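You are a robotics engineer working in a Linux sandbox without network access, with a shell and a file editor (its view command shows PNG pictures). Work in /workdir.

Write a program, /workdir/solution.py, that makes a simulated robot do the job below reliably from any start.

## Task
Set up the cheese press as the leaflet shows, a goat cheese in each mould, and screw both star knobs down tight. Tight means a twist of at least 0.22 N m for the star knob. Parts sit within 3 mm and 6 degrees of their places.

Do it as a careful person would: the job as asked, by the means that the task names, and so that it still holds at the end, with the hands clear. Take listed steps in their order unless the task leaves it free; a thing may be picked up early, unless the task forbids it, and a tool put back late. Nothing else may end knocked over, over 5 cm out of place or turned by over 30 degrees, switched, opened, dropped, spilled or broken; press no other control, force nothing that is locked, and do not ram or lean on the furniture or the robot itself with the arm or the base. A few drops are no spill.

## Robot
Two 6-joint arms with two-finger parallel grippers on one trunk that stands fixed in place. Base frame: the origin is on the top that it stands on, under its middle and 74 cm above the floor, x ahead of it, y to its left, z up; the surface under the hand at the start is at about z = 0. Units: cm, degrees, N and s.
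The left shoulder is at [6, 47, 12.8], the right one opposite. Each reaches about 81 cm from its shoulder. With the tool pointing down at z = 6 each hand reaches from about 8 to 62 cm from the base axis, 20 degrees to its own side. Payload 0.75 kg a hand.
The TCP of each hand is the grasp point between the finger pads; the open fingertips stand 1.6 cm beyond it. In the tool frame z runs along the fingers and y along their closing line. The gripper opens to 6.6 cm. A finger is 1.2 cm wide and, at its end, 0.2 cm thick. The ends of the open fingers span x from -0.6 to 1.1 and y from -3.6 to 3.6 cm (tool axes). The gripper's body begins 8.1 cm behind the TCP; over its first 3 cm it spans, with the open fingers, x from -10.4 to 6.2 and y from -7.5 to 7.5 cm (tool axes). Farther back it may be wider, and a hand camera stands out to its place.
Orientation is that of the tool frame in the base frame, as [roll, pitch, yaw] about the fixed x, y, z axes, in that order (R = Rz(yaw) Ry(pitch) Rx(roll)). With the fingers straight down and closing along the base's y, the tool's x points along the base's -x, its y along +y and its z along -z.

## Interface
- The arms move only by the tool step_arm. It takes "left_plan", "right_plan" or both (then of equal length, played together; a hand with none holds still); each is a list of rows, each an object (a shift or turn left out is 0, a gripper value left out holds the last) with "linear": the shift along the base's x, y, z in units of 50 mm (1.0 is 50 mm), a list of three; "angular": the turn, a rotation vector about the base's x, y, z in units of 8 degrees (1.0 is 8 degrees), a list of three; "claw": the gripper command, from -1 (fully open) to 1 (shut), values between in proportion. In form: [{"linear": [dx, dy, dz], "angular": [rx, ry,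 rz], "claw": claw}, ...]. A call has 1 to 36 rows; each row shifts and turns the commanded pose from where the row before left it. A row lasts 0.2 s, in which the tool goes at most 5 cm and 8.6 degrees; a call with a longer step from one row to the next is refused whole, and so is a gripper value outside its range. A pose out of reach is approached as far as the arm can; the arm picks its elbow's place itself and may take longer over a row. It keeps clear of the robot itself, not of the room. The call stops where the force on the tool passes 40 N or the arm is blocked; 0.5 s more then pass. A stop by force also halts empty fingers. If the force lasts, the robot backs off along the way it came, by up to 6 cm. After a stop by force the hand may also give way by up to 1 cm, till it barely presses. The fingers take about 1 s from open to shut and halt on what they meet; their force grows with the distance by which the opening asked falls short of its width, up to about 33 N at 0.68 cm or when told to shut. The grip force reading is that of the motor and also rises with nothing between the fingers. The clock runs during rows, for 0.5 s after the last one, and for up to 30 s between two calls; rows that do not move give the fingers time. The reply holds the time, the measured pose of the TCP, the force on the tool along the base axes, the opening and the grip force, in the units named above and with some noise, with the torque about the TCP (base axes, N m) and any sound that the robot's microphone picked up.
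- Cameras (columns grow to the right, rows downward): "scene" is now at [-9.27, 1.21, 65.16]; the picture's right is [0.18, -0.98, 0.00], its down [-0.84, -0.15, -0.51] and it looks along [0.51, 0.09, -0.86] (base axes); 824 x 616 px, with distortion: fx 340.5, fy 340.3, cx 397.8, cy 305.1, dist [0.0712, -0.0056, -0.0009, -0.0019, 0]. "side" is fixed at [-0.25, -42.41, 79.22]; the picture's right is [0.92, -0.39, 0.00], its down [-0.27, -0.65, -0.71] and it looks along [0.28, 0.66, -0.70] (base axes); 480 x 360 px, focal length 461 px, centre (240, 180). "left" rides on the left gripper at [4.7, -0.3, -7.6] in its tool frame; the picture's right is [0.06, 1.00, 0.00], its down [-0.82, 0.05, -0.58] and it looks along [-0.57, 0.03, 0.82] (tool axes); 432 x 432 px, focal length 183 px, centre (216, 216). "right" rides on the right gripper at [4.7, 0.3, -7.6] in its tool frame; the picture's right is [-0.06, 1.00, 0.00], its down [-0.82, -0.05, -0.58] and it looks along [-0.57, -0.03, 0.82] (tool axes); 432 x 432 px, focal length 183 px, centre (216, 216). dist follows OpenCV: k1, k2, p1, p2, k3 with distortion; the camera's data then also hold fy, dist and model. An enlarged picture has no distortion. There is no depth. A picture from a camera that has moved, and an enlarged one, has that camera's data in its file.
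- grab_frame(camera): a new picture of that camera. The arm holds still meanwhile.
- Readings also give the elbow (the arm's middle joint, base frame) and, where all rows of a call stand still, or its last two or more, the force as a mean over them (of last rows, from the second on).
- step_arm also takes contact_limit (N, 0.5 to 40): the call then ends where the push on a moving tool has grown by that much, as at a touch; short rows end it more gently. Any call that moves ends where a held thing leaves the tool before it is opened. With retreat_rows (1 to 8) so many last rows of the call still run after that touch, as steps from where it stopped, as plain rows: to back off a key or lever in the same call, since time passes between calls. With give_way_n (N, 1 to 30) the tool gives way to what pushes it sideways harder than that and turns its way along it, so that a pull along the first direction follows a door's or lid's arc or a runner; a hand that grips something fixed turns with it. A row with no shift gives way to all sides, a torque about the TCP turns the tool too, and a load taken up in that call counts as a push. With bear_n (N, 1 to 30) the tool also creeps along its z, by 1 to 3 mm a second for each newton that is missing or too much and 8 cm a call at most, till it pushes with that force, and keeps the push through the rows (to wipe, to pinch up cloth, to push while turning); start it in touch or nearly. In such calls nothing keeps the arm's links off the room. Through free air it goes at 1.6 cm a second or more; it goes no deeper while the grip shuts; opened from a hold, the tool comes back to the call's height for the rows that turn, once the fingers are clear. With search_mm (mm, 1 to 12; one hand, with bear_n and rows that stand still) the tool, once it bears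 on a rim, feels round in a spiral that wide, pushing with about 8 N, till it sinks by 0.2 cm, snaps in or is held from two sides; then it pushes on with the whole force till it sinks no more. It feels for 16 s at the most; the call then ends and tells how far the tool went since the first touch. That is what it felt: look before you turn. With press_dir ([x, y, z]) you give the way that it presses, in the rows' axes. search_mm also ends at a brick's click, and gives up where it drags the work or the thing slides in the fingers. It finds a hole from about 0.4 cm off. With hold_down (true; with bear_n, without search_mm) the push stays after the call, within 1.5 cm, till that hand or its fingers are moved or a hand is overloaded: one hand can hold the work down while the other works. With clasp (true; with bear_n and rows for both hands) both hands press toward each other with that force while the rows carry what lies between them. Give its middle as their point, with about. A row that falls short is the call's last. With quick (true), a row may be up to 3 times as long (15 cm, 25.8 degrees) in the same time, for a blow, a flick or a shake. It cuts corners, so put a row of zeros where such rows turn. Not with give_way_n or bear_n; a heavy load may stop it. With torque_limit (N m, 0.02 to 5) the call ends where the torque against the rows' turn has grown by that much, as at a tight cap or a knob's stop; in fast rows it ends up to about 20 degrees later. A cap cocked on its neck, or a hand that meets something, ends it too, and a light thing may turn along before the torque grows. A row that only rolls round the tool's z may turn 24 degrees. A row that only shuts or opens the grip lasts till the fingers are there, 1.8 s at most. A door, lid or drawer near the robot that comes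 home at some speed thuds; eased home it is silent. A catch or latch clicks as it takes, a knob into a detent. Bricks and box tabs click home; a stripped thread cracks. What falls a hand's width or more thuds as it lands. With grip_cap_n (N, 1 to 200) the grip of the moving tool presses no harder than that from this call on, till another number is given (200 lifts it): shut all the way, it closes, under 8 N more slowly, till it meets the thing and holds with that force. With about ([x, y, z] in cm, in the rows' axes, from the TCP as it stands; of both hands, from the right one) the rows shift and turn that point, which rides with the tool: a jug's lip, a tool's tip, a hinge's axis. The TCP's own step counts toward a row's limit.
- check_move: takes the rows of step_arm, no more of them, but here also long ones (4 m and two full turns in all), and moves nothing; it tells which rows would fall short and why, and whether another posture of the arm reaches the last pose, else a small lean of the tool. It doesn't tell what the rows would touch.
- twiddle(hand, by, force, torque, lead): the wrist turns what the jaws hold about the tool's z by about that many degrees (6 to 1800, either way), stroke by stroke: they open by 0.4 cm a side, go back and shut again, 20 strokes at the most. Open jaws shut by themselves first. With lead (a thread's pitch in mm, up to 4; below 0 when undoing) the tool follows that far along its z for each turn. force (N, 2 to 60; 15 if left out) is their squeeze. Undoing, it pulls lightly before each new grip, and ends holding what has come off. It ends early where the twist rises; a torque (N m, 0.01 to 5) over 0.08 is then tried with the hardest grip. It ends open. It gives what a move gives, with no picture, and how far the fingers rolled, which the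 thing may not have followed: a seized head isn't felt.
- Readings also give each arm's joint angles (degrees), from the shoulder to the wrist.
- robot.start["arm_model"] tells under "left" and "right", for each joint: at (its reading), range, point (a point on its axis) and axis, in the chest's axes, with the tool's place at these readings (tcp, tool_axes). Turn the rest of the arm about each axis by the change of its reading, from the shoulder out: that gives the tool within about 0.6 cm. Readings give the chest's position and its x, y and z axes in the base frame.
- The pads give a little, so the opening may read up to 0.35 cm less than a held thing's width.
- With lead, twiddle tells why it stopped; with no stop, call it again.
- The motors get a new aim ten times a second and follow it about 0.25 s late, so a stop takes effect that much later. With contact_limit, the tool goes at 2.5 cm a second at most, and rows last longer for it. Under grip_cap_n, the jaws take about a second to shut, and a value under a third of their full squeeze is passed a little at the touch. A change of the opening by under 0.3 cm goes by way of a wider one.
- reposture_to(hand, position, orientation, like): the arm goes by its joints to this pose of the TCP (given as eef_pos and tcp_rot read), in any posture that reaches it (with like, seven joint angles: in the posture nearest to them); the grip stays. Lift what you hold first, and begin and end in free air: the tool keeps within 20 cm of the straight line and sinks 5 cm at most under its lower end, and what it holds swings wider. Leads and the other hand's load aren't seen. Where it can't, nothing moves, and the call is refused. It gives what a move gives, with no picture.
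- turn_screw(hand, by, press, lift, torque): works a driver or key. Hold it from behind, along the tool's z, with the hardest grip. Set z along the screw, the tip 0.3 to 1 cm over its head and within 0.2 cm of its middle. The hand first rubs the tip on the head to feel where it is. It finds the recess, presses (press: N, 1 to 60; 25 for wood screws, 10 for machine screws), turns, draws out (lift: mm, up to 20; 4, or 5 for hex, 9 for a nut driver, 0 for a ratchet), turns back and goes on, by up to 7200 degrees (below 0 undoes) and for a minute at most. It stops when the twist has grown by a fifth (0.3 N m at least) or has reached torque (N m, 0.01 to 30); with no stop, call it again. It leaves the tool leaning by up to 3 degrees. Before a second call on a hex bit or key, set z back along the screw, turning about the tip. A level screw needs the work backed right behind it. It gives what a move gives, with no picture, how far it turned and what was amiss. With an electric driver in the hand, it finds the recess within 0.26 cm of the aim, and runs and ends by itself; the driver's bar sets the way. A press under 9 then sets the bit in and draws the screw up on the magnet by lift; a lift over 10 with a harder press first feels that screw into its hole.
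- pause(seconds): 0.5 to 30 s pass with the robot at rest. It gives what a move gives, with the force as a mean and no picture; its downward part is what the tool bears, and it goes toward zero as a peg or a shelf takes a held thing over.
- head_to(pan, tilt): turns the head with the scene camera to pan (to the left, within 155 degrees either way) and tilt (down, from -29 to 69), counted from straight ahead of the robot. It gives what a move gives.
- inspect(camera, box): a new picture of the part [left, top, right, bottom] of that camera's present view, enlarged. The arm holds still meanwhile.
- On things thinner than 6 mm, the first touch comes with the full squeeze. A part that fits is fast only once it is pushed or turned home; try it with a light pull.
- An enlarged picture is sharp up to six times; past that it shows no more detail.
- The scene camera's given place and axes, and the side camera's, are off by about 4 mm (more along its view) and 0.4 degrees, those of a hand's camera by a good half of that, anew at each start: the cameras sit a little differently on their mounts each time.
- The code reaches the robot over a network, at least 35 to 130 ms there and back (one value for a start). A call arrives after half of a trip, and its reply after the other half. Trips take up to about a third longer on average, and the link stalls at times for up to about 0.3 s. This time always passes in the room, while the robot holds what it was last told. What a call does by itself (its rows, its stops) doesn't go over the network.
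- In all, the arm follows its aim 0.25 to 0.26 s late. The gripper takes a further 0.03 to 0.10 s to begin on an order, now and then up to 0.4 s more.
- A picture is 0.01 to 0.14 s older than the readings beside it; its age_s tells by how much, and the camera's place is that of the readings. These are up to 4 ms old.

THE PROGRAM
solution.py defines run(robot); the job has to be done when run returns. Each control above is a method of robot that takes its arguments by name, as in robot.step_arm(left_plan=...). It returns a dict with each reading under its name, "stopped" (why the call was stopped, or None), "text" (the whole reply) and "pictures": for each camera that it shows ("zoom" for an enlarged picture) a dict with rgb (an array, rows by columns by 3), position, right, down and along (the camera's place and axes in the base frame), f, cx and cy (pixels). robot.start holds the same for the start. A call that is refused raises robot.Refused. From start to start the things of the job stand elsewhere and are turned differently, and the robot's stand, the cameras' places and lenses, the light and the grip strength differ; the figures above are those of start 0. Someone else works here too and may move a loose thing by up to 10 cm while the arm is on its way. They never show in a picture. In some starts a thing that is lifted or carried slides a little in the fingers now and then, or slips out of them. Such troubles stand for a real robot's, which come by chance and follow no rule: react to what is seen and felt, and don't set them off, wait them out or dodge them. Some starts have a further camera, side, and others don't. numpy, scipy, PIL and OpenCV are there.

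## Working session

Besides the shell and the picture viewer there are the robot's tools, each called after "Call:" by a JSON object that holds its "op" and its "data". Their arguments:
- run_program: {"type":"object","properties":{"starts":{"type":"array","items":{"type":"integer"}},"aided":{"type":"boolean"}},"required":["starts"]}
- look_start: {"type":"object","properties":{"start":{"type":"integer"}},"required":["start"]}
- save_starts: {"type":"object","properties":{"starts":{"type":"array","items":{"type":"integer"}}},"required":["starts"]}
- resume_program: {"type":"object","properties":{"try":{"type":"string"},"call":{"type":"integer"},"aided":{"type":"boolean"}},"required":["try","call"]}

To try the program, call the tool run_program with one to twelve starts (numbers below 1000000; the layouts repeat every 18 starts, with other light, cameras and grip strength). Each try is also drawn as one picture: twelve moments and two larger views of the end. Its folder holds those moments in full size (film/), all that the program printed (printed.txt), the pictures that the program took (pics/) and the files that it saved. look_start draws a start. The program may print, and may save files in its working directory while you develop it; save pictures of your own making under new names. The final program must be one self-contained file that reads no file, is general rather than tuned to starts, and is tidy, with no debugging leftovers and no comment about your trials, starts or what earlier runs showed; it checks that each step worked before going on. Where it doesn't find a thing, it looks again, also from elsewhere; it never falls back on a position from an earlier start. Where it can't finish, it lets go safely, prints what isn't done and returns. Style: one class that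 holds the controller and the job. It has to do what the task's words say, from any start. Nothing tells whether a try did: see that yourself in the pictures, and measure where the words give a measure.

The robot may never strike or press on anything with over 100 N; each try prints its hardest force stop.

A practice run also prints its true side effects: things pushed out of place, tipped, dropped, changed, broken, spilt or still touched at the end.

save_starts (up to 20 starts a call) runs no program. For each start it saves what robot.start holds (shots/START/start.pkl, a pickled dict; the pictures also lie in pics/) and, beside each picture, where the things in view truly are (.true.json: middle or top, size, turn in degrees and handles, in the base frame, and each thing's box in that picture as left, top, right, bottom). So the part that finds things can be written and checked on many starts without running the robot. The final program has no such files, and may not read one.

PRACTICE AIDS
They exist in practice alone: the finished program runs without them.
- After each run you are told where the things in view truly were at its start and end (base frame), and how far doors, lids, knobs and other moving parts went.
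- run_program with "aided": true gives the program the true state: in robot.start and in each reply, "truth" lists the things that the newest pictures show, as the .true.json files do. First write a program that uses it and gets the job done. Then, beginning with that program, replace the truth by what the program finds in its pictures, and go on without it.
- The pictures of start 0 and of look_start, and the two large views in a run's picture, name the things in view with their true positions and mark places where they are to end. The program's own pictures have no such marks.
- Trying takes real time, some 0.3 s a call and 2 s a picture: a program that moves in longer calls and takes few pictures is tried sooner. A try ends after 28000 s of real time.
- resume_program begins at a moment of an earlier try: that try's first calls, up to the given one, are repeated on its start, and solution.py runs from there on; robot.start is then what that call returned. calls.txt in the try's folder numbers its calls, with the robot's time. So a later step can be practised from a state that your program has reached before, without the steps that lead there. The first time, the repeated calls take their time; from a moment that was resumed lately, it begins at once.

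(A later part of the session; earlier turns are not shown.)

View /workdir/start0/pics/000_scene.png

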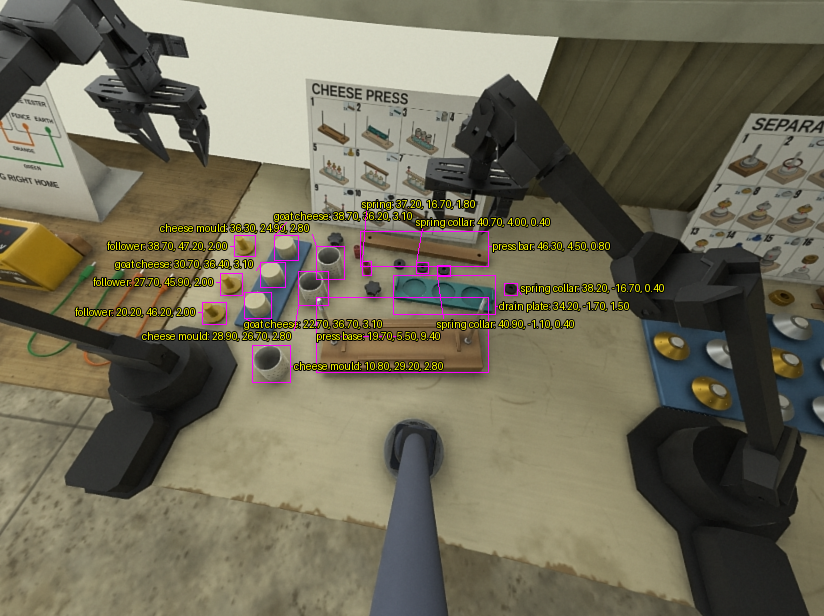

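```bash
cd /workdir; head -c 1800 end028.txt; echo; echo; python3 t50.py end028.txt; cat t51.py; cat t52.py; cat tests.py
```

```text
200 press base middle [17.0, 5.6, 9.4], turned -83.0 degrees; drain plate middle [16.9, 5.7, 3.8], turned -82.0 degrees; cheese mould middle [15.9, 12.3, 5.5], turned -106.0 degrees; goat cheese middle [15.9, 12.4, 5.0], turned -110.0 degrees; follower middle [17.7, -0.8, 8.9], turned 169.0 degrees; cheese mould middle [16.8, 5.8, 5.5], turned -157.0 degrees; goat cheese middle [17.7, -0.9, 5.0], turned -141.0 degrees; follower middle [15.9, 12.3, 8.9], turned -149.0 degrees; cheese mould middle [17.7, -0.8, 5.5], turned -142.0 degrees; goat cheese middle [16.8, 5.8, 5.0], turned -156.0 degrees; follower middle [16.7, 5.8, 8.9], turned -150.0 degrees; press bar middle [17.0, 5.6, 11.7], turned -83.0 degrees; spring collar middle [18.8, -7.8, 12.9], turned -87.0 degrees; spring collar middle [15.2, 18.9, 17.3], turned -90.0 degrees; spring middle [18.7, -7.8, 15.1], turned -74.0 degrees; spring collar middle [18.8, -7.8, 17.3], turned -37.0 degrees
201 press base middle [16.9, 4.7, 9.4], turned -106.0 degrees; drain plate middle [16.9, 4.6, 3.9], turned -105.0 degrees; cheese mould middle [18.8, 11.1, 5.5], turned -135.0 degrees; goat cheese middle [15.1, -1.8, 5.0], turned -132.0 degrees; follower middle [18.8, 11.0, 8.9], turned -112.0 degrees; cheese mould middle [16.9, 4.7, 5.5], turned -131.0 degrees; goat cheese middle [18.7, 11.1, 5.0], turned -135.0 degrees; follower middle [15.2, -1.8, 8.9], turned 153.0 degrees; cheese mould middle [15.1, -1.8, 5.5], turned -127.0 degrees; goat cheese middle [17.0, 4.8, 5.0], turned -152.0 degrees; follower middle [16.9, 4.7, 8.9], turned 174.0 degrees; press bar middle [16.9, 4.6, 11.7], turned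 -106.0 degrees; spring collar middle [13.4, -8.3, 12.9], turned -66.0 degrees; spring collar middle [20.5, 17.8, 17.3], turned -86.0 d

200 pla 0.15 mou 0.28 0.29 0.23 che 0.35 0.29 0.18 fol 0.28 0.36 0.23
201 pla 0.08 mou 0.16 0.02 0.14 che 0.07 0.15 0.14 fol 0.16 0.02 0.12
202 pla 0.07 mou 0.09 0.11 0.16 che 0.18 0.25 0.36 fol 0.18 0.11 0.16
203 pla 0.11 mou 0.15 0.11 0.01 che 0.09 0.07 0.14 fol 0.05 0.11 0.01
204 pla 0.07 mou 0.21 0.12 0.05 che 0.18 0.26 0.05 fol 0.18 0.19 0.11
205 pla 0.13 mou 0.16 0.04 0.15 che 0.18 0.18 0.29 fol 0.16 0.13 0.22
206 pla 0.10 mou 0.21 0.20 0.20 che 0.21 0.40 0.34 fol 0.26 0.22 0.27
207 pla 0.13 mou 0.23 0.13 0.06 che 0.37 0.31 0.10 fol 0.16 0.21 0.05
208 pla 0.00 mou 0.07 0.10 0.05 che 0.24 0.14 0.18 fol 0.07 0.10 0.07
209 pla 0.15 mou 0.21 0.15 0.16 che 0.11 0.23 0.28 fol 0.11 0.23 0.18
210 pla 0.01 mou 0.02 0.11 0.17 che 0.12 0.23 0.13 fol 0.12 0.01 0.11
211 pla 0.06 mou 0.18 0.19 0.15 che 0.16 0.28 0.28 fol 0.18 0.19 0.25
('cheese', -1) mean [ 0.11 -0.05] sd [0.15 0.12] max 0.36
('cheese', 0) mean [ 0.17 -0.02] sd [0.14 0.12] max 0.40
('cheese', 1) mean [0.11 0.01] sd [0.09 0.15] max 0.37
('cheese-parent', -1) mean [ 0.03 -0.01] sd [0.1 0.1] max 0.22
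('cheese-parent', 0) mean [ 0.08 -0.02] sd [0.09 0.08] max 0.22
('cheese-parent', 1) mean [ 0.04 -0.01] sd [0.08 0.11] max 0.22
('follower', -1) mean [ 0.08 -0.01] sd [0.13 0.07] max 0.27
('follower', 0) mean [ 0.1 -0. ] sd [0.09 0.13] max 0.36
('follower', 1) mean [0.09 0.03] sd [0.08 0.12] max 0.28
('follower-parent', -1) mean [0.   0.04] sd [0.07 0.05] max 0.14
('follower-parent', 0) mean [ 0.01 -0.01] sd [0.05 0.06] max 0.14
('follower-parent', 1) mean [0.02 0.01] sd [0.06 0.05] max 0.10
('mould', -1) mean [ 0.08 -0.04] sd [0.09 0.07] max 0.23
('mould', 0) mean [0.09 0.01] sd [0.08 0.08] max 0.29
('mould', 1) mean [0.07 0.02] sd [0.1  0.13] max 0.28
('mould-parent', -1) mean [ 0.03 -0.05] sd [0.05 0.08] max 0.17
('mould-parent', 0) mean [0.04 0.  ] sd [0.06 0.06] max 0.14
('mould-parent', 1) mean [0.03 0.01] sd [0.08 0.09] max 0.21
('plate', 0) mean [0.04 0.01] sd [0.07 0.06] max 0.15
import sys,glob,json,re,pickle,cv2,numpy as np
np.set_printoptions(precision=2,suppress=True,linewidth=200)
exec(''.join(l for l in ''.join(open('src/'+f).read() for f in ('a_vision.py','a2_find.py','b_arm.py','c_job.py')).splitlines(True) if '# DBG' not in l))
def pic(f):
    j=json.load(open(f)); j['rgb']=np.ascontiguousarray(cv2.imread(f[:-4]+'png')[...,::-1]); return j
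def num(f): return int(re.findall(r'(\d+)_\w+.json',f)[0])
def job_for(s):
    start=pickle.load(open('shots/%d/start.pkl'%(s%18),'rb'))
    d=f'runs/028_start{s}/pics/'
    fs=[f for f in sorted(glob.glob(d+'*_zoom.json'),key=num) if json.load(open(f))['position'][2]>55]
    queue=list(fs)
    class R:
        Refused=Exception
        def head_to(self,**k): return start
        def grab_frame(self,**k): return dict(pictures=dict(scene=pic(sorted(glob.glob(d+'*_scene.json'))[1])))
        def inspect(self,**k): return dict(pictures=dict(zoom=pic(queue.pop(0))))
    r=R(); r.start=start
    job=CheesePress(r); job.park=lambda a:None; job.note=lambda x:x; job.survey=lambda:None
    for a in job.arms: a.q=posture_at(a,facing_down(PARK[a.name],0))
    job.find_press()
    return job,fs,queue
if __name__=='__main__':
  out={}
  for s in range(200,212):
    job,fs,queue=job_for(s)
    f=[json.load(open(x))['f'] for x in fs]
    hi=1.3*f[0]
    ks=[k for k in range(8,len(fs)-3) if num(fs[k])>350 and f[k]<hi and f[k+1]<hi and f[k+2]>hi and num(fs[k+3])-num(fs[k])<=5]
    k=[k for k in ks if sum(1 for j in range(k) if num(fs[j])>350 and f[j]>hi)>=4][0]
    job.parts=[job.slots[0].part]
    for sl in job.slots[1:12]:
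        sl.part=new_part(sl.kind,seat_of(sl),'set'); job.parts.append(sl.part)
    queue[:]=fs[k+2:k+4]
    views=job.press_views(ROD_TOP); job.track_press(views)
    out[s]=(views,job.parts,job.head_doubt)
    print(s,[num(fs[k]) for k in ks],job.slots[0].part.score,flush=True)
  pickle.dump(out,open('t51.pkl','wb'))
from t51 import *
D=pickle.load(open('t51.pkl','rb'))
T={}
for l in open('end028.txt'):
    P=[(m[0].strip().split()[-1],np.array(eval(m[1])),float(m[2])) for m in re.findall(r'([a-z ]+) middle (\[[^]]*\]), turned (-?[\d.]+)',l)]
    rod=[p for k,p,_ in P if k in('collar','spring')]
    L=np.mean([p[:2] for p in rod if p[1]>P[0][1][1]],0);R=np.mean([p[:2] for p in rod if p[1]<P[0][1][1]],0)
    u=(L-R)/np.linalg.norm(L-R);v=np.array([u[1],-u[0]])
    c=np.mean([P[0][1][:2],P[0][1][:2],(L+R)/2,[p for k,p,_ in P if k=='bar'][0][:2]],0)
    for k,p,_ in P:
        a=np.array([(p[:2]-c)@u,(p[:2]-c)@v]);i=int(round(a[0]/6.6));a[0]-=6.6*i;T[int(l.split()[0]),k,i]=a
E={'plate':[],'mould':[]};ims=[]
for s,(views,parts,hd) in D.items():
    base=parts[0]
    fit(views,[(p,on_table(p.kind,0.15)) for p in parts[:5]+parts[8:]],parts,hd,(4,3,2))
    line=''
    for p in parts[1:5]:
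        x=put(inv(base.T),p.T[:3,3]); a=np.array([-x[0],x[1]]); i=int(round(a[0]/6.6)); a[0]-=6.6*i
        line+=' %s %s/%s %.2f'%(p.kind[:2],a,T[s,p.kind,i],p.score); E[p.kind].append(np.r_[a,T[s,p.kind,i]])
    print(s,line,'yaw %.2f'%wrap(yaw_of(parts[1].T)-yaw_of(base.T),180))
    if s in(200,206):
      for v in views:
        im=np.clip(v.rgb*1.3,0,255).astype(np.uint8).copy()
        for p in parts[:5]:
            for u_,v_ in outline(v,p,parts).uv: cv2.circle(im,(int(u_*16),int(v_*16)),12,(0,255,0),-1,cv2.LINE_AA,4)
        ims.append(cv2.resize(im,(824,616)))
for k,e in E.items():
    e=np.array(e);d=e[:,:2]-e[:,2:];print(k,'est mean',e[:,:2].mean(0),'sd',e[:,:2].std(0),'err mean',d.mean(0),'sd',d.std(0))
cv2.imwrite('pics/a.png',np.vstack([np.hstack(ims[i:i+2]) for i in (0,2)])[...,::-1])
TESTS={125:dict(only='follower',drops=[('follower',1,(41,9,8,0,80))],limit=420,stop='tighten'),
126:dict(only='follower',drops=[('follower',1,(39,10,8,0,80))],limit=420,stop='tighten',block='follower'),
127:dict(only='follower',drops=[('follower',1,(40,0,8,0,80))],limit=420,stop='tighten'),
128:dict(only='knob',drops=[('knob',1,(31,20,14,0,125)),('knob',3,0.55)],limit=420,stop='tighten'),
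129:dict(only='knob',drops=[('knob',1,(28,-6,14,0,0)),('knob',2,(28,-8,16,0,120)),('knob',3,0.55)],limit=420,stop='tighten'),
130:dict(only='knob',drops=[('knob',1,(10,24,14,0,115)),('knob',3,0.55)],limit=420,stop='tighten'),
131:dict(only='knob',drops=[('knob',1,(29,14,16,0,118)),('knob',3,0.5)],limit=420,stop='tighten'),
132:dict(only='spring',drops=[('spring',1,(41,7,6,0,70))],limit=420,stop='tighten',block='spring'),
133:dict(only='collar',drops=[('collar',1,(13.2,3,3,0))],limit=300,stop='tighten',block='collar'),
134:dict(only='bar',limit=400),136:dict(only='bar',limit=400),142:dict(only='bar',limit=400),
118:dict(limit=1010,stop='knob'),120:dict(limit=1500,stop='tighten')}
```

```bash
cd /workdir; cat src/a_vision.py
```

```text
"""Sets up the cheese press: plate, moulds, cheeses, followers, bar, collars, springs, collars and knobs.

The parts are found by fitting their outlines to the pictures. The same fits tell where each hand truly is
and how a part lies in the fingers. Lengths are in cm, angles in degrees; a pose is a 4 x 4 matrix.
"""
import itertools
from types import SimpleNamespace as Record

import cv2
import numpy as np
from scipy.linalg import block_diag
from scipy.spatial.transform import Rotation

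# ---------------------------------------------------------------- poses


def pose(place=(0, 0, 0), turn=(0, 0, 0)):
    """The pose with this origin and rotation vector."""
    T = np.eye(4)
    T[:3, :3] = cv2.Rodrigues(np.radians(np.array(turn, float)))[0]
    T[:3, 3] = place
    return T


def inv(T):
    return np.linalg.inv(T)


def put(T, points):
    return np.asarray(points, float) @ T[:3, :3].T + T[:3, 3]


def shifted(T, step):
    return pose(step) @ T


def moved(T, step, about=None):
    """T after a shift step[:3] and a turn step[3:] about its own origin or a given point."""
    about = T[:3, 3] if about is None else about
    return pose(about + step[:3], step[3:]) @ pose(-about) @ T


def gap(A, B):
    """The shift and turn that take A to B."""
    return np.r_[B[:3, 3] - A[:3, 3], Rotation.from_matrix(B[:3, :3] @ A[:3, :3].T).as_rotvec(degrees=True)]


def norm(v):
    return float(np.linalg.norm(v))


def yaw_of(T):
    return float(np.degrees(np.arctan2(T[1, 0], T[0, 0])))


def tilt_of(T):
    return float(np.degrees(np.arccos(np.clip(T[2, 2], -1, 1))))


def upright(T, place):
    """The pose at this place that stands upright and faces the way that T does."""
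    return pose(place, (0, 0, yaw_of(T)))


def wrap(angle, period=360):
    return (angle + period / 2) % period - period / 2


# ---------------------------------------------------------------- the shapes of the parts


def prism(rim, z0, z1, bevel, **more):
    """An upright solid with this outline. Its edges are drawn a little inside where they are rounded."""
    along = np.roll(rim, -1, 0) - np.roll(rim, 1, 0)
    along /= np.linalg.norm(along, axis=1, keepdims=True)
    fields = dict(bore=0, sign=1, lines=True, feet=True, creases=True, solid=True, weight=1.0)
    return Record(rim=rim, out=along[:, ::-1] * [1, -1], z0=z0, z1=z1, inset=0.29 * bevel, **{**fields, **more})


def disc(r, z0, z1, x=0.0, bevel=0.0, lobe=0.0, **more):
    a = np.linspace(0, 2 * np.pi, 72 if lobe else int(np.clip(24 * r, 24, 56)), endpoint=False)
    radius = r + lobe * np.cos(6 * a)
    rim = np.c_[x + radius * np.cos(a), radius * np.sin(a)]
    return prism(rim, z0, z1, bevel, **{'x': x, 'r': r, 'half': None, 'lines': not lobe, **more})


def block(hx, hy, z0, z1, x=0.0, bevel=0.0, **more):
    u = np.linspace(-1, 1, max(5, int(2.2 * hx)) + 2)[1:-1] * hx
    v = np.linspace(-1, 1, max(5, int(3.0 * hy)) + 2)[1:-1] * hy
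    sides = [np.c_[u, 0 * u - hy], np.c_[0 * v + hx, v], np.c_[-u, 0 * u + hy], np.c_[0 * v - hx, -v]]
    solid = prism(np.vstack(sides) + [x, 0], z0, z1, bevel, x=x, r=None, half=(hx, hy), lines=False, **more)
    solid.out = np.vstack([np.tile(n, (len(s), 1)) for s, n in zip(sides, [(0, -1), (1, 0), (0, 1), (-1, 0)])])
    return solid


def ring(r, z, x=0.0, **more):
    """The rim of a hole or a face: an edge without a solid."""
    return disc(r, z, z, x, solid=False, lines=False, feet=False, **{'sign': 0, **more})


def flat(corners, z):
    """A chain of edges at the height z, drawn with its solid on the left."""
    sides = [np.linspace(a, b, int(3 * norm(np.subtract(b, a))) + 9)[1:-1] for a, b in zip(corners, corners[1:])]
    chain = prism(np.vstack(sides), z, z, 0, x=0, r=None, solid=False, lines=False, feet=False)
    chain.out = np.vstack([np.tile((s[1] - s[0])[::-1] * [1, -1] / norm(s[1] - s[0]), (len(s), 1)) for s in sides])
    return chain


BASE_TOP, ROD_X, ROD_TOP, POCKET_X, OPEN = 2.35, 13.5, 18.6, 6.6, 6.6
STAIRS = [*range(13), 14, 16, 19, 23, 28]
SHAPES = {
    'base': [block(16, 5.5, 0, BASE_TOP, bevel=0.28, creases=False)]
    + [disc(0.385, 3.0, 16.2, s * ROD_X, sign=0, feet=False, creases=False, weight=0.3) for s in (-1, 1)]
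    + [disc(0.385, 16.2, ROD_TOP - 0.1, s * ROD_X, sign=0, feet=False, creases=False) for s in (-1, 1)],
    'plate': [block(11, 3.1, 0, 1.08)] + [ring(2.66, 1.08, k * POCKET_X) for k in (-1, 0, 1)]
    + [block(0.25, 1.4, 1.0, 3.0, s * 10.75, bevel=0.1, feet=False, weight=0.0) for s in (-1, 1)],
    'mould': [disc(2.6, 0, 5.6, bore=2.4, sign=0, bevel=0.05, creases=False), ring(2.37, 5.6, sign=1)],
    'mouth': [ring(2.37, 5.6, sign=1)],
    'cheese': [disc(2.15, 0, 3.8, bevel=0.2, sign=0)],
    'follower': [disc(2.25, 0, 0.75, bevel=0.15, creases=False),
                 disc(0.85, 0.75, 4, bevel=0.1, feet=False, sign=0, weight=0.4)],
    'bar': [block(15.5, 1.7, 0, 1.56)] + [ring(0.46, 1.56, s * ROD_X, weight=1.6) for s in (-1, 1)],
    'collar': [disc(1.39, 0, 0.75, bevel=0.05, creases=False), ring(0.45, 0.75)],
    'spring': [disc(0.88, 0, 3.5, bevel=0.15, creases=False), ring(0.58, 3.4)],
    'knob': [disc(1.75, 1.35, 2.22, lobe=0.19, bevel=0.1, creases=False), disc(0.8, 0, 1.3, weight=0.0),
             disc(0.9, 2.22, 2.4, weight=0.0)],
    'board': [block(12.5, 4.28, 0, 1.12, bevel=0.3, creases=False)],
    'turret': [disc(11, 0, 2.5, weight=0.0), disc(6.5, 2.5, 16, weight=0.0)],
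    'trunk': [disc(5, 0, 4, weight=0.0), disc(2.5, 4, 13, weight=0.0)],
    'leaflet': [block(10, 22, z0, z1, 9.7 + 0.5 * z0, weight=0.0) for z0, z1 in zip(STAIRS, STAIRS[1:])],
    'sheet': [flat([(12, 21), (0, 21), (0, -21), (12, -21)], 0)],
    'fingers': [flat([(1.25, 0.35), (0.85, 1.55), (-0.2, 1.55), (-0.9, -3.1)], s * OPEN / 2) for s in (-1, 1)],
}
# The mix of log red, green and blue in which a part stands out, and the contrast that makes a clear edge.
TINTS = {
    'base': ((1, -0.6, -0.4), 0.10), 'bar': ((1, -0.6, -0.4), 0.10), 'plate': ((-1, 0.8, 0.2), 0.25),
    'mould': ((-0.3, -0.4, -0.3), 0.12), 'cheese': ((1, 0.3, -1), 0.2), 'follower': ((0.4, 0.6, -1), 0.3),
    'collar': ((-0.4, -0.4, -0.2), 0.2), 'knob': ((-0.4, -0.4, -0.2), 0.2), 'spring': ((1, -1, 0), 0.3),
    'board': ((-1, 0, 1), 0.3), 'sheet': ((-0.3, 0.3, 0.7), 0.1), 'fingers': ((-0.4, -0.4, -0.2), 0.3),
    'mouth': ((-0.3, -0.4, -0.3), 0.2),
}
LONG, ON_ROD, REVERSIBLE = ('plate', 'bar'), ('collar', 'spring', 'knob'), ('cheese', 'bar', 'collar', 'spring')
SYMMETRY = {'base': 180, 'plate': 180, 'bar': 180, 'board': 180, 'knob': 60}


def new_part(kind, T, state='loose'):
    """A part is loose where it stands on the table or the board, and stray where it lies in any other way."""
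    return Record(kind=kind, T=T, state=state, score=0.0, shown=0.0, checked=False)


def height(kind):
    return max(s.z1 for s in SHAPES[kind])


def middle_of(part):
    return put(part.T, (0, 0, height(part.kind) / 2))


def overturned(part):
    """The pose of a part with its foot and top exchanged."""
    return part.T @ pose((0, 0, height(part.kind)), (180, 0, 0))


def rims(solid):
    return np.vstack([np.c_[solid.rim, np.full(len(solid.rim), z)] for z in (solid.z0, solid.z1)])


def edges_of(part, eye):
    """Points on the edges that face the eye: place, tangent, outward direction, sign and weight of each."""
    eye = put(inv(part.T), eye)
    rows = []

    def add(points, tangent, out, sign, weight, keep):
        n = len(points)
        rows.append(np.c_[points, np.broadcast_to(tangent, (n, 3)), np.broadcast_to(out, (n, 3)),
                          np.broadcast_to(sign, n), np.broadcast_to(weight, n)][keep])

    for s in SHAPES[part.kind]:
        if not s.weight:
            continue
        n = len(s.rim)
        facing = ((eye[:2] - s.rim) * s.out).sum(1) > 0
        tangent = np.c_[-s.out[:, 1], s.out[:, 0], np.zeros(n)]
        for z, up in ((s.z1, 1), (s.z0, -1))[:1 + s.feet]:
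            face = (eye[2] - z) * up > 0
            points = np.c_[s.rim - s.inset * s.out, np.full(n, z - up * s.inset)]
            if not s.solid:
                add(points, tangent, np.c_[s.out, np.zeros(n)], s.sign, s.weight, np.full(n, face or not s.r))
                continue
            out = np.c_[s.out, np.full(n, up)]
            add(points, tangent, out, s.sign, s.weight, facing != face)
            add(points, tangent, out, 0, 0.4 * s.weight, facing & face & s.creases)
        way = eye[:2] - (s.x, 0)
        if s.lines and norm(way) > 1.05 * s.r:
            z = np.linspace(s.z0, s.z1, int(np.clip(5 * (s.z1 - s.z0), 3, 14)) + 2)[1:-1]
            for side in (-1, 1):
                a = np.arctan2(way[1], way[0]) + side * np.arccos(s.r / norm(way))
                out = np.array([np.cos(a), np.sin(a), 0])
                add(np.outer(z, (0, 0, 1)) + s.r * out + (s.x, 0, 0), (0, 0, 1), out, s.sign, s.weight, z == z)
    E = np.vstack(rows)
    R = part.T[:3, :3]
    return np.c_[put(part.T, E[:, :3]), E[:, 3:6] @ R.T, E[:, 6:9] @ R.T, E[:, 9:]]


def hides(part, points, eye, margin):
    """Which of the points the part, grown by the margin, hides from the eye."""
    back = inv(part.T)
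    P = put(back, points)
    D = put(back, eye) - P
    D[np.abs(D) < 1e-6] = 1e-6
    hidden = np.zeros(len(P), bool)
    for s in SHAPES[part.kind]:
        if not s.solid:
            continue
        Q = P - (s.x, 0, 0)
        slack = margin - s.inset
        spans = [(2, s.z0 - min(slack, 0), s.z1 + min(slack, 0))]
        if s.half:
            spans += [(k, -s.half[k] - slack, s.half[k] + slack) for k in (0, 1)]
        t0, t1 = np.zeros(len(P)), np.ones(len(P))
        for k, low, high in spans:
            a, b = (low - Q[:, k]) / D[:, k], (high - Q[:, k]) / D[:, k]
            t0, t1 = np.maximum(t0, np.minimum(a, b)), np.minimum(t1, np.maximum(a, b))
        hit = t0 < t1
        if s.r:
            def off(t):
                return np.hypot(Q[:, 0] + t * D[:, 0], Q[:, 1] + t * D[:, 1])
            nearest = -(Q[:, :2] * D[:, :2]).sum(1) / (D[:, :2] ** 2).sum(1)
            hit &= (off(np.clip(nearest, t0, t1)) < s.r + slack) & (np.maximum(off(t0), off(t1)) > s.bore - slack)
        hidden |= hit
    return hidden


# ---------------------------------------------------------------- pictures


def new_view(picture):
    """A picture with its camera; the pose's axes are the picture's right, its down and the line of sight."""
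    u, _, vt = np.linalg.svd(np.array([picture['right'], picture['down'], picture['along']], float).T)
    T = pose(picture['position'])
    T[:3, :3] = u @ vt
    rgb = cv2.GaussianBlur(np.asarray(picture['rgb'], np.float32), (0, 0), 0.8)
    return Record(T=T, f=picture['f'], centre=np.array([picture['cx'], picture['cy']]) - 0.5, rgb=rgb,
                  log=np.log(rgb + 12), free=np.ones(rgb.shape[:2], np.uint8))


def project(view, points):
    q = (np.asarray(points, float) - view.T[:3, 3]) @ view.T[:3, :3]
    return q[..., :2] / np.maximum(q[..., 2:], 0.1) * view.f + view.centre


def on_level(view, pixels, z):
    """Where the lines of sight of these pixels meet the height z."""
    pixels = np.asarray(pixels, float)
    rays = np.concatenate([(pixels - view.centre) / view.f, np.ones(pixels.shape[:-1] + (1,))], -1) @ view.T[:3, :3].T
    return view.T[:3, 3] + rays * ((z - view.T[2, 3]) / np.minimum(rays[..., 2:], -1e-3))


def sample(image, pixels):
    """The image's values at a two-dimensional array of places."""
    pixels = np.clip(pixels, -9, 9999).astype(np.float32)
    return cv2.remap(image, pixels[..., 0], pixels[..., 1], cv2.INTER_LINEAR, borderMode=cv2.BORDER_REPLICATE)


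def in_view(view, pixels, border=3):
    h, w = view.free.shape
    u, v = np.rint(np.clip(pixels, -9, 9999)).astype(int).T
    inside = (u >= border) & (u < w - border) & (v >= border) & (v < h - border)
    return (inside & (view.free[np.clip(v, 0, h - 1), np.clip(u, 0, w - 1)] > 0)).T


def outline(view, part, others=()):
    """The edge points of a part that the view shows, with their pixels and outward normals in the picture."""
    eye = view.T[:3, 3]
    E = edges_of(part, eye)
    E = E[in_view(view, project(view, E[:, :3])) & ((E[:, :3] - eye) @ view.T[:3, 2] > 1)]
    for other in others:
        if len(E):
            E = E[~hides(other, E[:, :3], eye, -0.04 if other is part else 0.12)]
    P = E[:, :3]
    uv = project(view, P)
    along = project(view, P + 0.01 * E[:, 3:6]) - uv
    n = along[:, ::-1] * [1, -1] / (np.linalg.norm(along, axis=1, keepdims=True) + 1e-9)
    n *= np.where(((project(view, P + 0.01 * E[:, 6:9]) - uv) * n).sum(1) < 0, -1, 1)[:, None]
    return Record(P=P, uv=uv, n=n, sign=E[:, 9], weight=E[:, 10])


def contrast(view, kind, line, at, width):
    """How clear an edge there is at each of the places tried for each point of the outline: up to 1."""
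    mix, clear = TINTS[kind]
    step = sample(view.log, at - width * line.n[:, None]) - sample(view.log, at + width * line.n[:, None])
    signed = np.clip(step @ np.float32(mix) / clear, -0.5, 1)
    step = np.abs(step)
    any_way = np.minimum(np.maximum(np.maximum(step[..., 0], step[..., 1]), step[..., 2]) / 0.16, 1) * 1.3 - 0.3
    return np.where(line.sign[:, None] > 0, signed, any_way) * in_view(view, at, 0)


def search(views, parts, others, reach, about, budget=500, leads=1):
    """The common motion of the parts, within reach in each of six ways, that lays them best on the views' edges.

    It goes from coarse to fine, follows so many leads, and gives the motion as a pose and the outlines' match there.
    """
    lines = [(view, p.kind, outline(view, p, others)) for view in views for p in parts]
    stride = 1 + sum(len(line.P) for *_, line in lines) // 300
    lines = [(view, kind, Record(**{k: v[::stride] for k, v in vars(line).items()}))
             for view, kind, line in lines if len(line.P) > 3]
    length = max(sum(line.weight.sum() for *_, line in lines), 12)
    ways = np.flatnonzero(reach)

    def refine(motion, reach, leads):
        nudged = [moved(motion, 0.01 * np.eye(6)[k], about) for k in ways]
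        flows = []
        for view, _, line in lines:
            line.uv = project(view, put(motion, line.P))
            flows.append(np.stack([project(view, put(T, line.P)) - line.uv for T in nudged], 1) * 100)
        pace = np.sqrt(np.median((np.vstack(flows) ** 2).sum(2), 0)) + 1e-6
        width = 1.3
        while np.prod(2 * np.ceil(reach * pace / width) + 1) > budget:
            width *= 1.15
        axes = [np.linspace(-r, r, 2 * int(np.ceil(r * p / width)) + 1) for r, p in zip(reach, pace)]
        steps = np.stack(np.meshgrid(*axes), -1).reshape(-1, len(ways))
        total = sum(line.weight @ contrast(view, kind, line, line.uv[:, None] + steps @ flow, max(1.5, 0.8 * width))
                    for (view, kind, line), flow in zip(lines, flows)) / length
        doubts, results = 0.02 * ((steps / reach) ** 2).sum(1), []
        for _ in range(leads if width > 1.6 else 1):
            k = (total - doubts).argmax()
            result = moved(motion, steps[k] @ np.eye(6)[ways], about), float(total[k])
            if width > 1.6:
                result = refine(result[0], np.minimum(0.7 * reach, 1.4 * width / pace), 1)
            results.append((result[1] - doubts[k], result))
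            doubts[(np.abs(steps - steps[k]) * pace < 1.6 * width).all(1)] = 9
        return max(results, key=lambda pair: pair[0])[1]
    return refine(np.eye(4), np.array(reach, float)[ways], leads) if lines else (np.eye(4), 0.0)


def nearest_edges(view, kind, line, reach):
    """For each point of the outline, how far along its normal the picture's edge lies, and how clear it is."""
    s = np.arange(-reach - 1.5, reach + 1.6, 0.5)
    at = line.uv[:, None] + s[:, None] * line.n[:, None]
    side = (line.n[:, ::-1] * [1, -1])[:, None]
    profile = (sample(view.rgb, at - side) + sample(view.rgb, at) + sample(view.rgb, at + side)) / 3
    slope = np.linalg.norm(profile[:, 3:-1] - profile[:, 1:-3], axis=2)
    log = np.log(profile + 12)
    step = log[:, :-6] - log[:, 6:]
    mix, clear = TINTS[kind]
    clarity = np.where(line.sign[:, None] > 0, step @ np.float32(mix) / clear, np.abs(step).max(2) / 0.12)
    a, b, c = slope[:, :-2], slope[:, 1:-1], slope[:, 2:]
    merit = (b >= a) & (b >= c) & (clarity > 0.3)
    merit = merit * np.sqrt(b * np.clip(clarity, 0, 1.5)) * np.exp(-0.7 * (s[3:-3] / reach) ** 2)
    pick = np.arange(len(merit)), merit.argmax(1)
    a, b, c = a[pick], b[pick], c[pick]
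    offset = s[3:-3][pick[1]] + np.clip(0.25 * (a - c) / np.minimum(a - 2 * b + c, -1e-3), -0.5, 0.5)
    return offset, np.clip(clarity[pick], 0, 1) * (merit[pick] > 0)


def spread(shift, turn):
    """The covariance of a pose with these standard deviations, each given for all three axes or for each one."""
    return np.diag(np.r_[np.broadcast_to(shift, 3), np.broadcast_to(turn, 3)].astype(float) ** 2)


FIXED = spread(0, 0)


def on_table(kind, shift):
    """The covariance of a part that stands on a level surface."""
    return spread((shift, shift, 0), (0, 0, (kind in SYMMETRY) * shift * (30 if kind == 'knob' else 5)))


def fit(views, parts, others=(), camera=FIXED, reaches=(4, 2.5, 2), off=()):
    """Moves parts, and the views' common camera, till the outlines lie on the pictures' edges.

    parts holds pairs of a part and its covariance; off tells how far the camera, and then each part, already is from
    where it was expected. Each part gets a score: the share of its outline that was found. The new covariance of
    the camera and of each part is returned.
    """
    doubt = block_diag(camera, *(doubt for _, doubt in parts))
    free = np.diag(doubt) > 0
    prior = inv(doubt[np.ix_(free, free)])
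    total = np.r_[off, np.zeros(len(free) - len(off))]
    for reach in reaches:
        A, residuals, sigmas, weights, owners, shown = [], [], [], [], [], []
        for view, (k, (part, _)) in itertools.product(views, enumerate(parts)):
            eye, R = view.T[:3, 3], view.T[:3, :3]
            line = outline(view, part, others)
            part.score = part.shown = 0.0
            if not len(line.P):
                continue
            offset, clarity = nearest_edges(view, part.kind, line, reach)
            q = (line.P - eye) @ R
            scale = view.f / q[:, 2]
            g = np.c_[line.n, -(line.n * q[:, :2]).sum(1) / q[:, 2]] * scale[:, None] @ R.T
            rows = np.zeros((len(g), len(free)))
            rows[:, :6] = -np.c_[g, np.radians(np.cross(line.P - eye, g))]
            rows[:, 6 * k + 6:6 * k + 12] = np.c_[g, np.radians(np.cross(line.P - part.T[:3, 3], g))]
            A.append(rows[:, free])
            residuals.append(offset)
            sigmas.append(np.hypot(0.35, 0.012 * scale))
            weights.append(line.weight * clarity)
            shown.append(line.weight)
            owners.append(np.full(len(g), k))
        if not A:
            break
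        A, (r, sigma, weight, owner, shown) = np.vstack(A), map(np.concatenate, (residuals, sigmas, weights, owners, shown))
        step = np.zeros(len(free))
        for softness in np.linspace(reach / 2, 0, 6) if free.any() else ():
            w = weight / (1 + ((r - A @ step[free]) / (1.3 * sigma + softness)) ** 2) ** 2 / (2 * sigma) ** 2
            doubt[np.ix_(free, free)] = left = inv((A.T * w) @ A + prior)
            step[free] = left @ (A.T @ (w * r) - prior @ total[free])
        total += step
        for view in views:
            view.T = moved(view.T, step[:6])
        found = np.minimum(2 * weight, shown) * (np.abs(r - A @ step[free]) < 0.3 + 1.5 * sigma)
        for k, (part, _) in enumerate(parts):
            part.T = moved(part.T, step[6 * k + 6:6 * k + 12])
            part.shown = float(shown[owner == k].sum())
            part.score = float(found[owner == k].sum() / max(part.shown, 12))
    return [doubt[k:k + 6, k:k + 6] for k in range(0, len(doubt), 6)]


def share_found(parts):
    """The share of these parts' outlines that their last fit found."""
    return sum(p.score * p.shown for p in parts) / max(sum(p.shown for p in parts), 12)


def settle_on(views, part, others, reach, turn=0.0):
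    """Slides and turns a standing part to where the views show it; gives the match of its outline."""
    turn = 30 if part.kind == 'knob' else turn * (part.kind in SYMMETRY)
    motion, match = search(views, [part], others, (reach, reach, 0, 0, 0, turn), part.T[:3, 3], 1500 if turn else 500)
    part.T = motion @ part.T
    return match
```

```bash
cd /workdir; ls runs | tr '\n' ' ' | tail -c 900; echo; grep -n "plan plate" -A75 runs/026_start*0/log.txt | cut -c1-220 | head -150; grep -n "def cover" -A22 src/a2_find.py
```

```text
rt47 022_start60 022_start61 022_start62 022_start63 022_start64 022_start65 022_start66 022_start67 022_start68 022_start69 022_start70 023_start60 024_start71 024_start72 024_start73 024_start74 024_start75 024_start76 024_start77 024_start78 024_start79 024_start80 024_start81 024_start82 025_start83 025_start84 025_start85 025_start86 025_start87 025_start88 025_start89 025_start90 025_start91 025_start92 025_start93 025_start94 026_start118 026_start119 026_start120 026_start121 026_start122 026_start123 026_start124 026_start95 026_start96 026_start97 026_start98 026_start99 027_start125 027_start126 027_start127 027_start128 027_start129 027_start130 027_start131 027_start132 027_start133 027_start134 027_start136 027_start142 028_start200 028_start201 028_start202 028_start203 028_start204 028_start205 028_start206 028_start207 028_start208 028_start209 028_start210 028_start211 
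6:  11   20 plan plate loose left cost 0.8 [33.98  0.13] yaw -88 [ 0.17  0.   -0.98] 
7-  14   26 mount left [ 0.15 -0.06 -0.31  0.    0.    0.  ] 0.96
8-  15   26    look left [-0.7  -0.3  -0.18 -3.36 -1.34 -1.28] [0.83] kno:1.00 kno:1.00 fol:0.98 fol:0.84 che:0.97 che:0.98 che:0.95 mou:0.72 mou:0.69 mou:0.95 boa:1.00 bar:0.97 pla:0.77 bas:0.91
9-  17   32     steer 0 miss 0.07
10-  18   32    look left [ 0.08  0.49 -1.07  0.23  0.31  0.12] [0.9] [0.1  0.02 0.   0.   0.   0.01] *pla:0.97 col:0.93 col:0.79 col:0.83 col:1.00 bar:1.00 bas:0.25
11-  19   34     steer 1 miss 0.05
12-  21   34    look left [ 0.07  0.01 -0.02  0.11 -0.05 -0.15] [0.91] [ 0.07  0.    0.    0.    0.   -0.17] *pla:0.97 col:0.88 col:0.83 col:1.00
13-  21   34     steer 0 miss 0.05
14-  22   35       lower 0.85 [-0.05 -0.15  0.01 -0.24 -0.12  0.03] [2.0, -1.3, 3.4]
15-  23   36       lower 0.42 [-0.03 -0.16 -0.15 -0.03 -0.24 -0.34] [-0.3, 0.0, 3.0]
16-  24   37       lower 0.00 [-0.05 -0.1  -0.16  0.18 -0.23 -0.33] [0.4, -1.8, 2.4]
17-  28   40     steer 4 miss 0.09
18-  29   42   gripped plate 6.13 23.8
19-  32   43     in hand [-0.05  0.02 -0.03 -0.09 -0.22  0.03] 0.95 307
20-  34   47     in hand [ 0.    0.   -0.    0.09  0.13  0.05] 0.95 176
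21-  34   47    look left [-0.09 -0.03  0.02 -0.08  0.03  0.05] [0.93] col:0.93 bas:0.93
22-  35   49     steer 1 miss 0.07
23-  36   49     in hand [ 0.   -0.   -0.    0.08  0.02  0.01] 0.97 176
24-  36   49    look left [-0.01 -0.   -0.09 -0.05 -0.01 -0.01] [0.93] col:0.92 bas:0.93
25-  38   49    press [ 0.01 -0.01  0.    0.    0.    0.03] [ 0.01  0.    0.   -0.    0.01 -0.  ] 0.97 0.89
26-  38   49    head [-0.07 -0.04 -0.1  -0.03  0.02 -0.04] 0.97 104
27-  39   51     steer 1 miss 0.15
28-  41   51    press [-0.   -0.    0.    0.    0.   -0.02] [ 0. -0.  0.  0.  0.  0.] 0.98 0.9
29-  41   51    head [-0.01 -0.02  0.02 -0.08  0.03  0.06] 1.0 98
30-  49   58     steer 8 miss 0.15
31-  50   59       lower 0.67 [-0.07 -0.04  0.11 -0.2   0.04 -0.01] [0.5, -0.8, 2.4]
32-  51   60       lower 0.44 [-0.05 -0.05 -0.08 -0.09  0.03  0.  ] [0.6, -1.8, 2.8]
33-  52   61       lower 0.22 [ 0.05 -0.06  0.07 -0.21 -0.27 -0.06] [0.9, -1.5, 3.8]
34-  53   62       lower 0.00 [ 0.05 -0.08  0.08 -0.11 -0.27 -0.05] [-0.3, -0.7, 9.3]
35-  55   62     in hand [-0.01 -0.   -0.03 -0.   -1.39  0.01] 0.97 303
36-  55   62   BLOCKED plate (0, 0, 0) z 0.1 left 0.40
37-  57   64     steer 1 miss 0.21
38-  58   64     in hand [-0.01  0.    0.04 -0.08 -0.07 -0.01] 0.97 177
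39-  58   64    look left [ 0.01  0.02  0.07 -0.04 -0.16  0.07] [0.89] col:0.89 bas:0.93
40-  60   64    press [-0.    0.01  0.    0.    0.   -0.02] [ 0.   -0.    0.    0.    0.01  0.  ] 0.99 0.91
41-  60   64    head [-0.02 -0.04 -0.01 -0.    0.03 -0.1 ] 0.97 101
42-  61   66     steer 1 miss 0.15
43-  63   66    press [ 0.   -0.    0.    0.    0.    0.03] [ 0.  0.  0. -0.  0. -0.] 0.98 0.91
44-  63   66    head [-0.02  0.03 -0.09 -0.04  0.11 -0.02] 1.0 97
45-  69   72     steer 6 miss 0.06
46-  70   73       lower 0.60 [ 0.05  0.12 -0.04  0.32 -0.18 -0.11] [0.9, -0.8, 2.5]
47-  71   74       lower 0.40 [-0.07  0.09  0.01 -0.05  0.13  0.19] [0.6, -1.4, 2.3]
48-  72   74       lower 0.20 [ 0.03  0.04 -0.11  0.14  0.02  0.2 ] [-3.2, 7.4, 0.2]
49-  73   75       lower 0.00 [ 0.04  0.   -0.01 -0.06 -0.08  0.02] [0.8, -0.9, 3.5]
50-  75   75     in hand [ 0.01 -0.   -0.04  0.15  0.55  0.01] 0.96 306
51-  75   75   sunk plate (0, 0, 0) z 0.1 left 0.12
52-  79   78    look left [-0.1   0.02  0.03  0.08 -0.35  0.24] [0.85] [-0.03  0.02 -0.05 -0.11 -0.58  0.29] *pla:0.98 col:0.89 bas:0.86
53-  79   78   examine plate True free 0.98 dz -0.05 tilt 0.6 seated 0.97 [0.03 0.04]
54-  80   80 ======== checkpoint mould
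55-  80   80 plan mould loose left cost 0.5 [ 6.06 16.2 ] yaw -90 [ 0.17  0.   -0.98] 
56-  82   86     steer 0 miss 0.23
57-  83   86    look left [-0.21 -0.09 -0.01  0.29  0.15 -0.  ] [0.84] [-0.06  0.06  0.    0.    0.    0.  ] *mou:0.93 pla:0.80 bas:0.84
58-  85   88     steer 2 miss 0.24
59-  87   88    look left [-0.05 -0.07 -0.03  0.13 -0.06  0.04] [0.72] [-0.03 -0.05  0.    0.    0.    0.  ] *mou:0.68 pla:0.56 bas:0.91
60-  88   89     steer 1 miss 0.08
61-  89   90       lower 2.57 [ 0.01 -0.03  0.1  -0.17 -0.04 -0.09] [0.3, -0.6, 3.0]
62-  90   91       lower 2.06 [ 0.01 -0.01 -0.03 -0.16 -0.06  0.05] [0.2, -0.9, 4.1]
63-  91   92       lower 1.54 [ 0.05  0.01 -0.05  0.24 -0.07  0.07] [0.7, -0.8, 4.2]
64-  92   93       lower 1.03 [-0.05  0.01 -0.09  0.04  0.19  0.07] [0.0, -0.6, 4.3]
65-  93   94       lower 0.51 [-0.07  0.01 -0.13  0.05  0.17 -0.  ] [-0.1, -1.1, 3.6]
66-  94   94       lower 0.00 [-0.04  0.06 -0.15 -0.05  0.14  0.03] [0.3, 0.1, 2.9]
67-  96   96     steer 2 miss 0.10
68-  97   98   gripped mould 5.07 13.2
69- 100   99     in hand [ 0.04 -0.    0.16  0.32 -0.05 -0.03] 0.76 203
70- 102  105     in hand [ 0.02 -0.   -0.07  0.04  0.06 -0.  ] 0.87 100
71- 102  105    look left [-0.02 -0.01 -0.05  0.27 -0.03  0.07] [0.81] col:0.86 col:0.71 col:1.00 pla:0.96 bas:0.81
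72- 104  107     steer 2 miss 0.06
73- 106  107     in hand [-0.01 -0.    0.01  0.   -0.17 -0.  ] 0.9 160
74- 106  107    look left [ 0.02 -0.02 -0.   -0.06 -0.08 -0.04] [0.83] col:0.87 col:0.70 col:0.94 pla:0.98 bas:0.83
75- 112  113     steer 6 miss 0.02
76- 113  114       lower 0.72 [ 0.01 -0.02 -0.08  0.01 -0.08 -0.22] [0.3, -2.0, 2.8]
77- 114  115       lower 0.48 [-0.04  0.04  0.    0.09 -0.02 -0.31] [0.0, -2.6, 2.7]
78- 115  116       lower 0.24 [-0.03  0.01 -0.06 -0.27 -0.06 -0.01] [1.0, -1.0, 3.7]
79- 116  117       lower 0.00 [-0.03  0.02 -0.08  0.09 -0.    0.01] [-2.8, 7.8, 0.9]
80- 118  117     in hand [ 0.   -0.    0.04  0.01  0.1  -0.  ] 0.61 201
81- 118  117   sunk mould (0, 0, 0) z 0.1 left -0.11
92:def cover(view, clouds):
93-    """Marks what lies between the points of each cloud as hidden."""
94-    view.free[silhouette(view, clouds, 1 + view.f / 160)] = 0
95-
96-
97-def mask_fixtures(view, fixtures):
98-    """Hides the robot's stands and the leaflet, but for its blank foot, against which parts may be seen."""
99-    cover(view, [cloud for cloud in clouds_of(fixtures) if cloud[:, 2].max() > 2.1])
100-
101-
102-def read_colours(view, known):
103-    """Notes how likely each pixel of a view is to show each colour; the bare table is the measure."""
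104-    hues = cv2.resize(view.log, None, fx=0.5, fy=0.5, interpolation=cv2.INTER_AREA) @ HUE_AXES.T
105-    pixels = project(view, TABLE[::3, ::3])
106-    shown = in_view(view, pixels, 0) & (sample(np.float32(silhouette(view, clouds_of(known), 3)), pixels) == 0)
107-    if shown.sum() > 100:
108-        hues -= np.median(sample(hues, pixels / 2)[shown], 0)
109-        seen = sample(hues, pixels / 2)[shown]
110-        bare = (np.abs(seen) < (0.2, 0.05, 0.06)).all(1)
111-        a, b, c = np.linalg.lstsq(np.c_[pixels[shown] / 2, np.ones(len(seen))][bare], seen[bare, 0], rcond=None)[0]
112-        v, u = np.indices(hues.shape[:2])
113-        hues[..., 0] -= a * u + b * v + c
114-    votes = {name: 1 / (((hues - np.float32(hue)) ** 2).sum(2) + 0.002) ** 2 for name, hue in HUES.items()}
```

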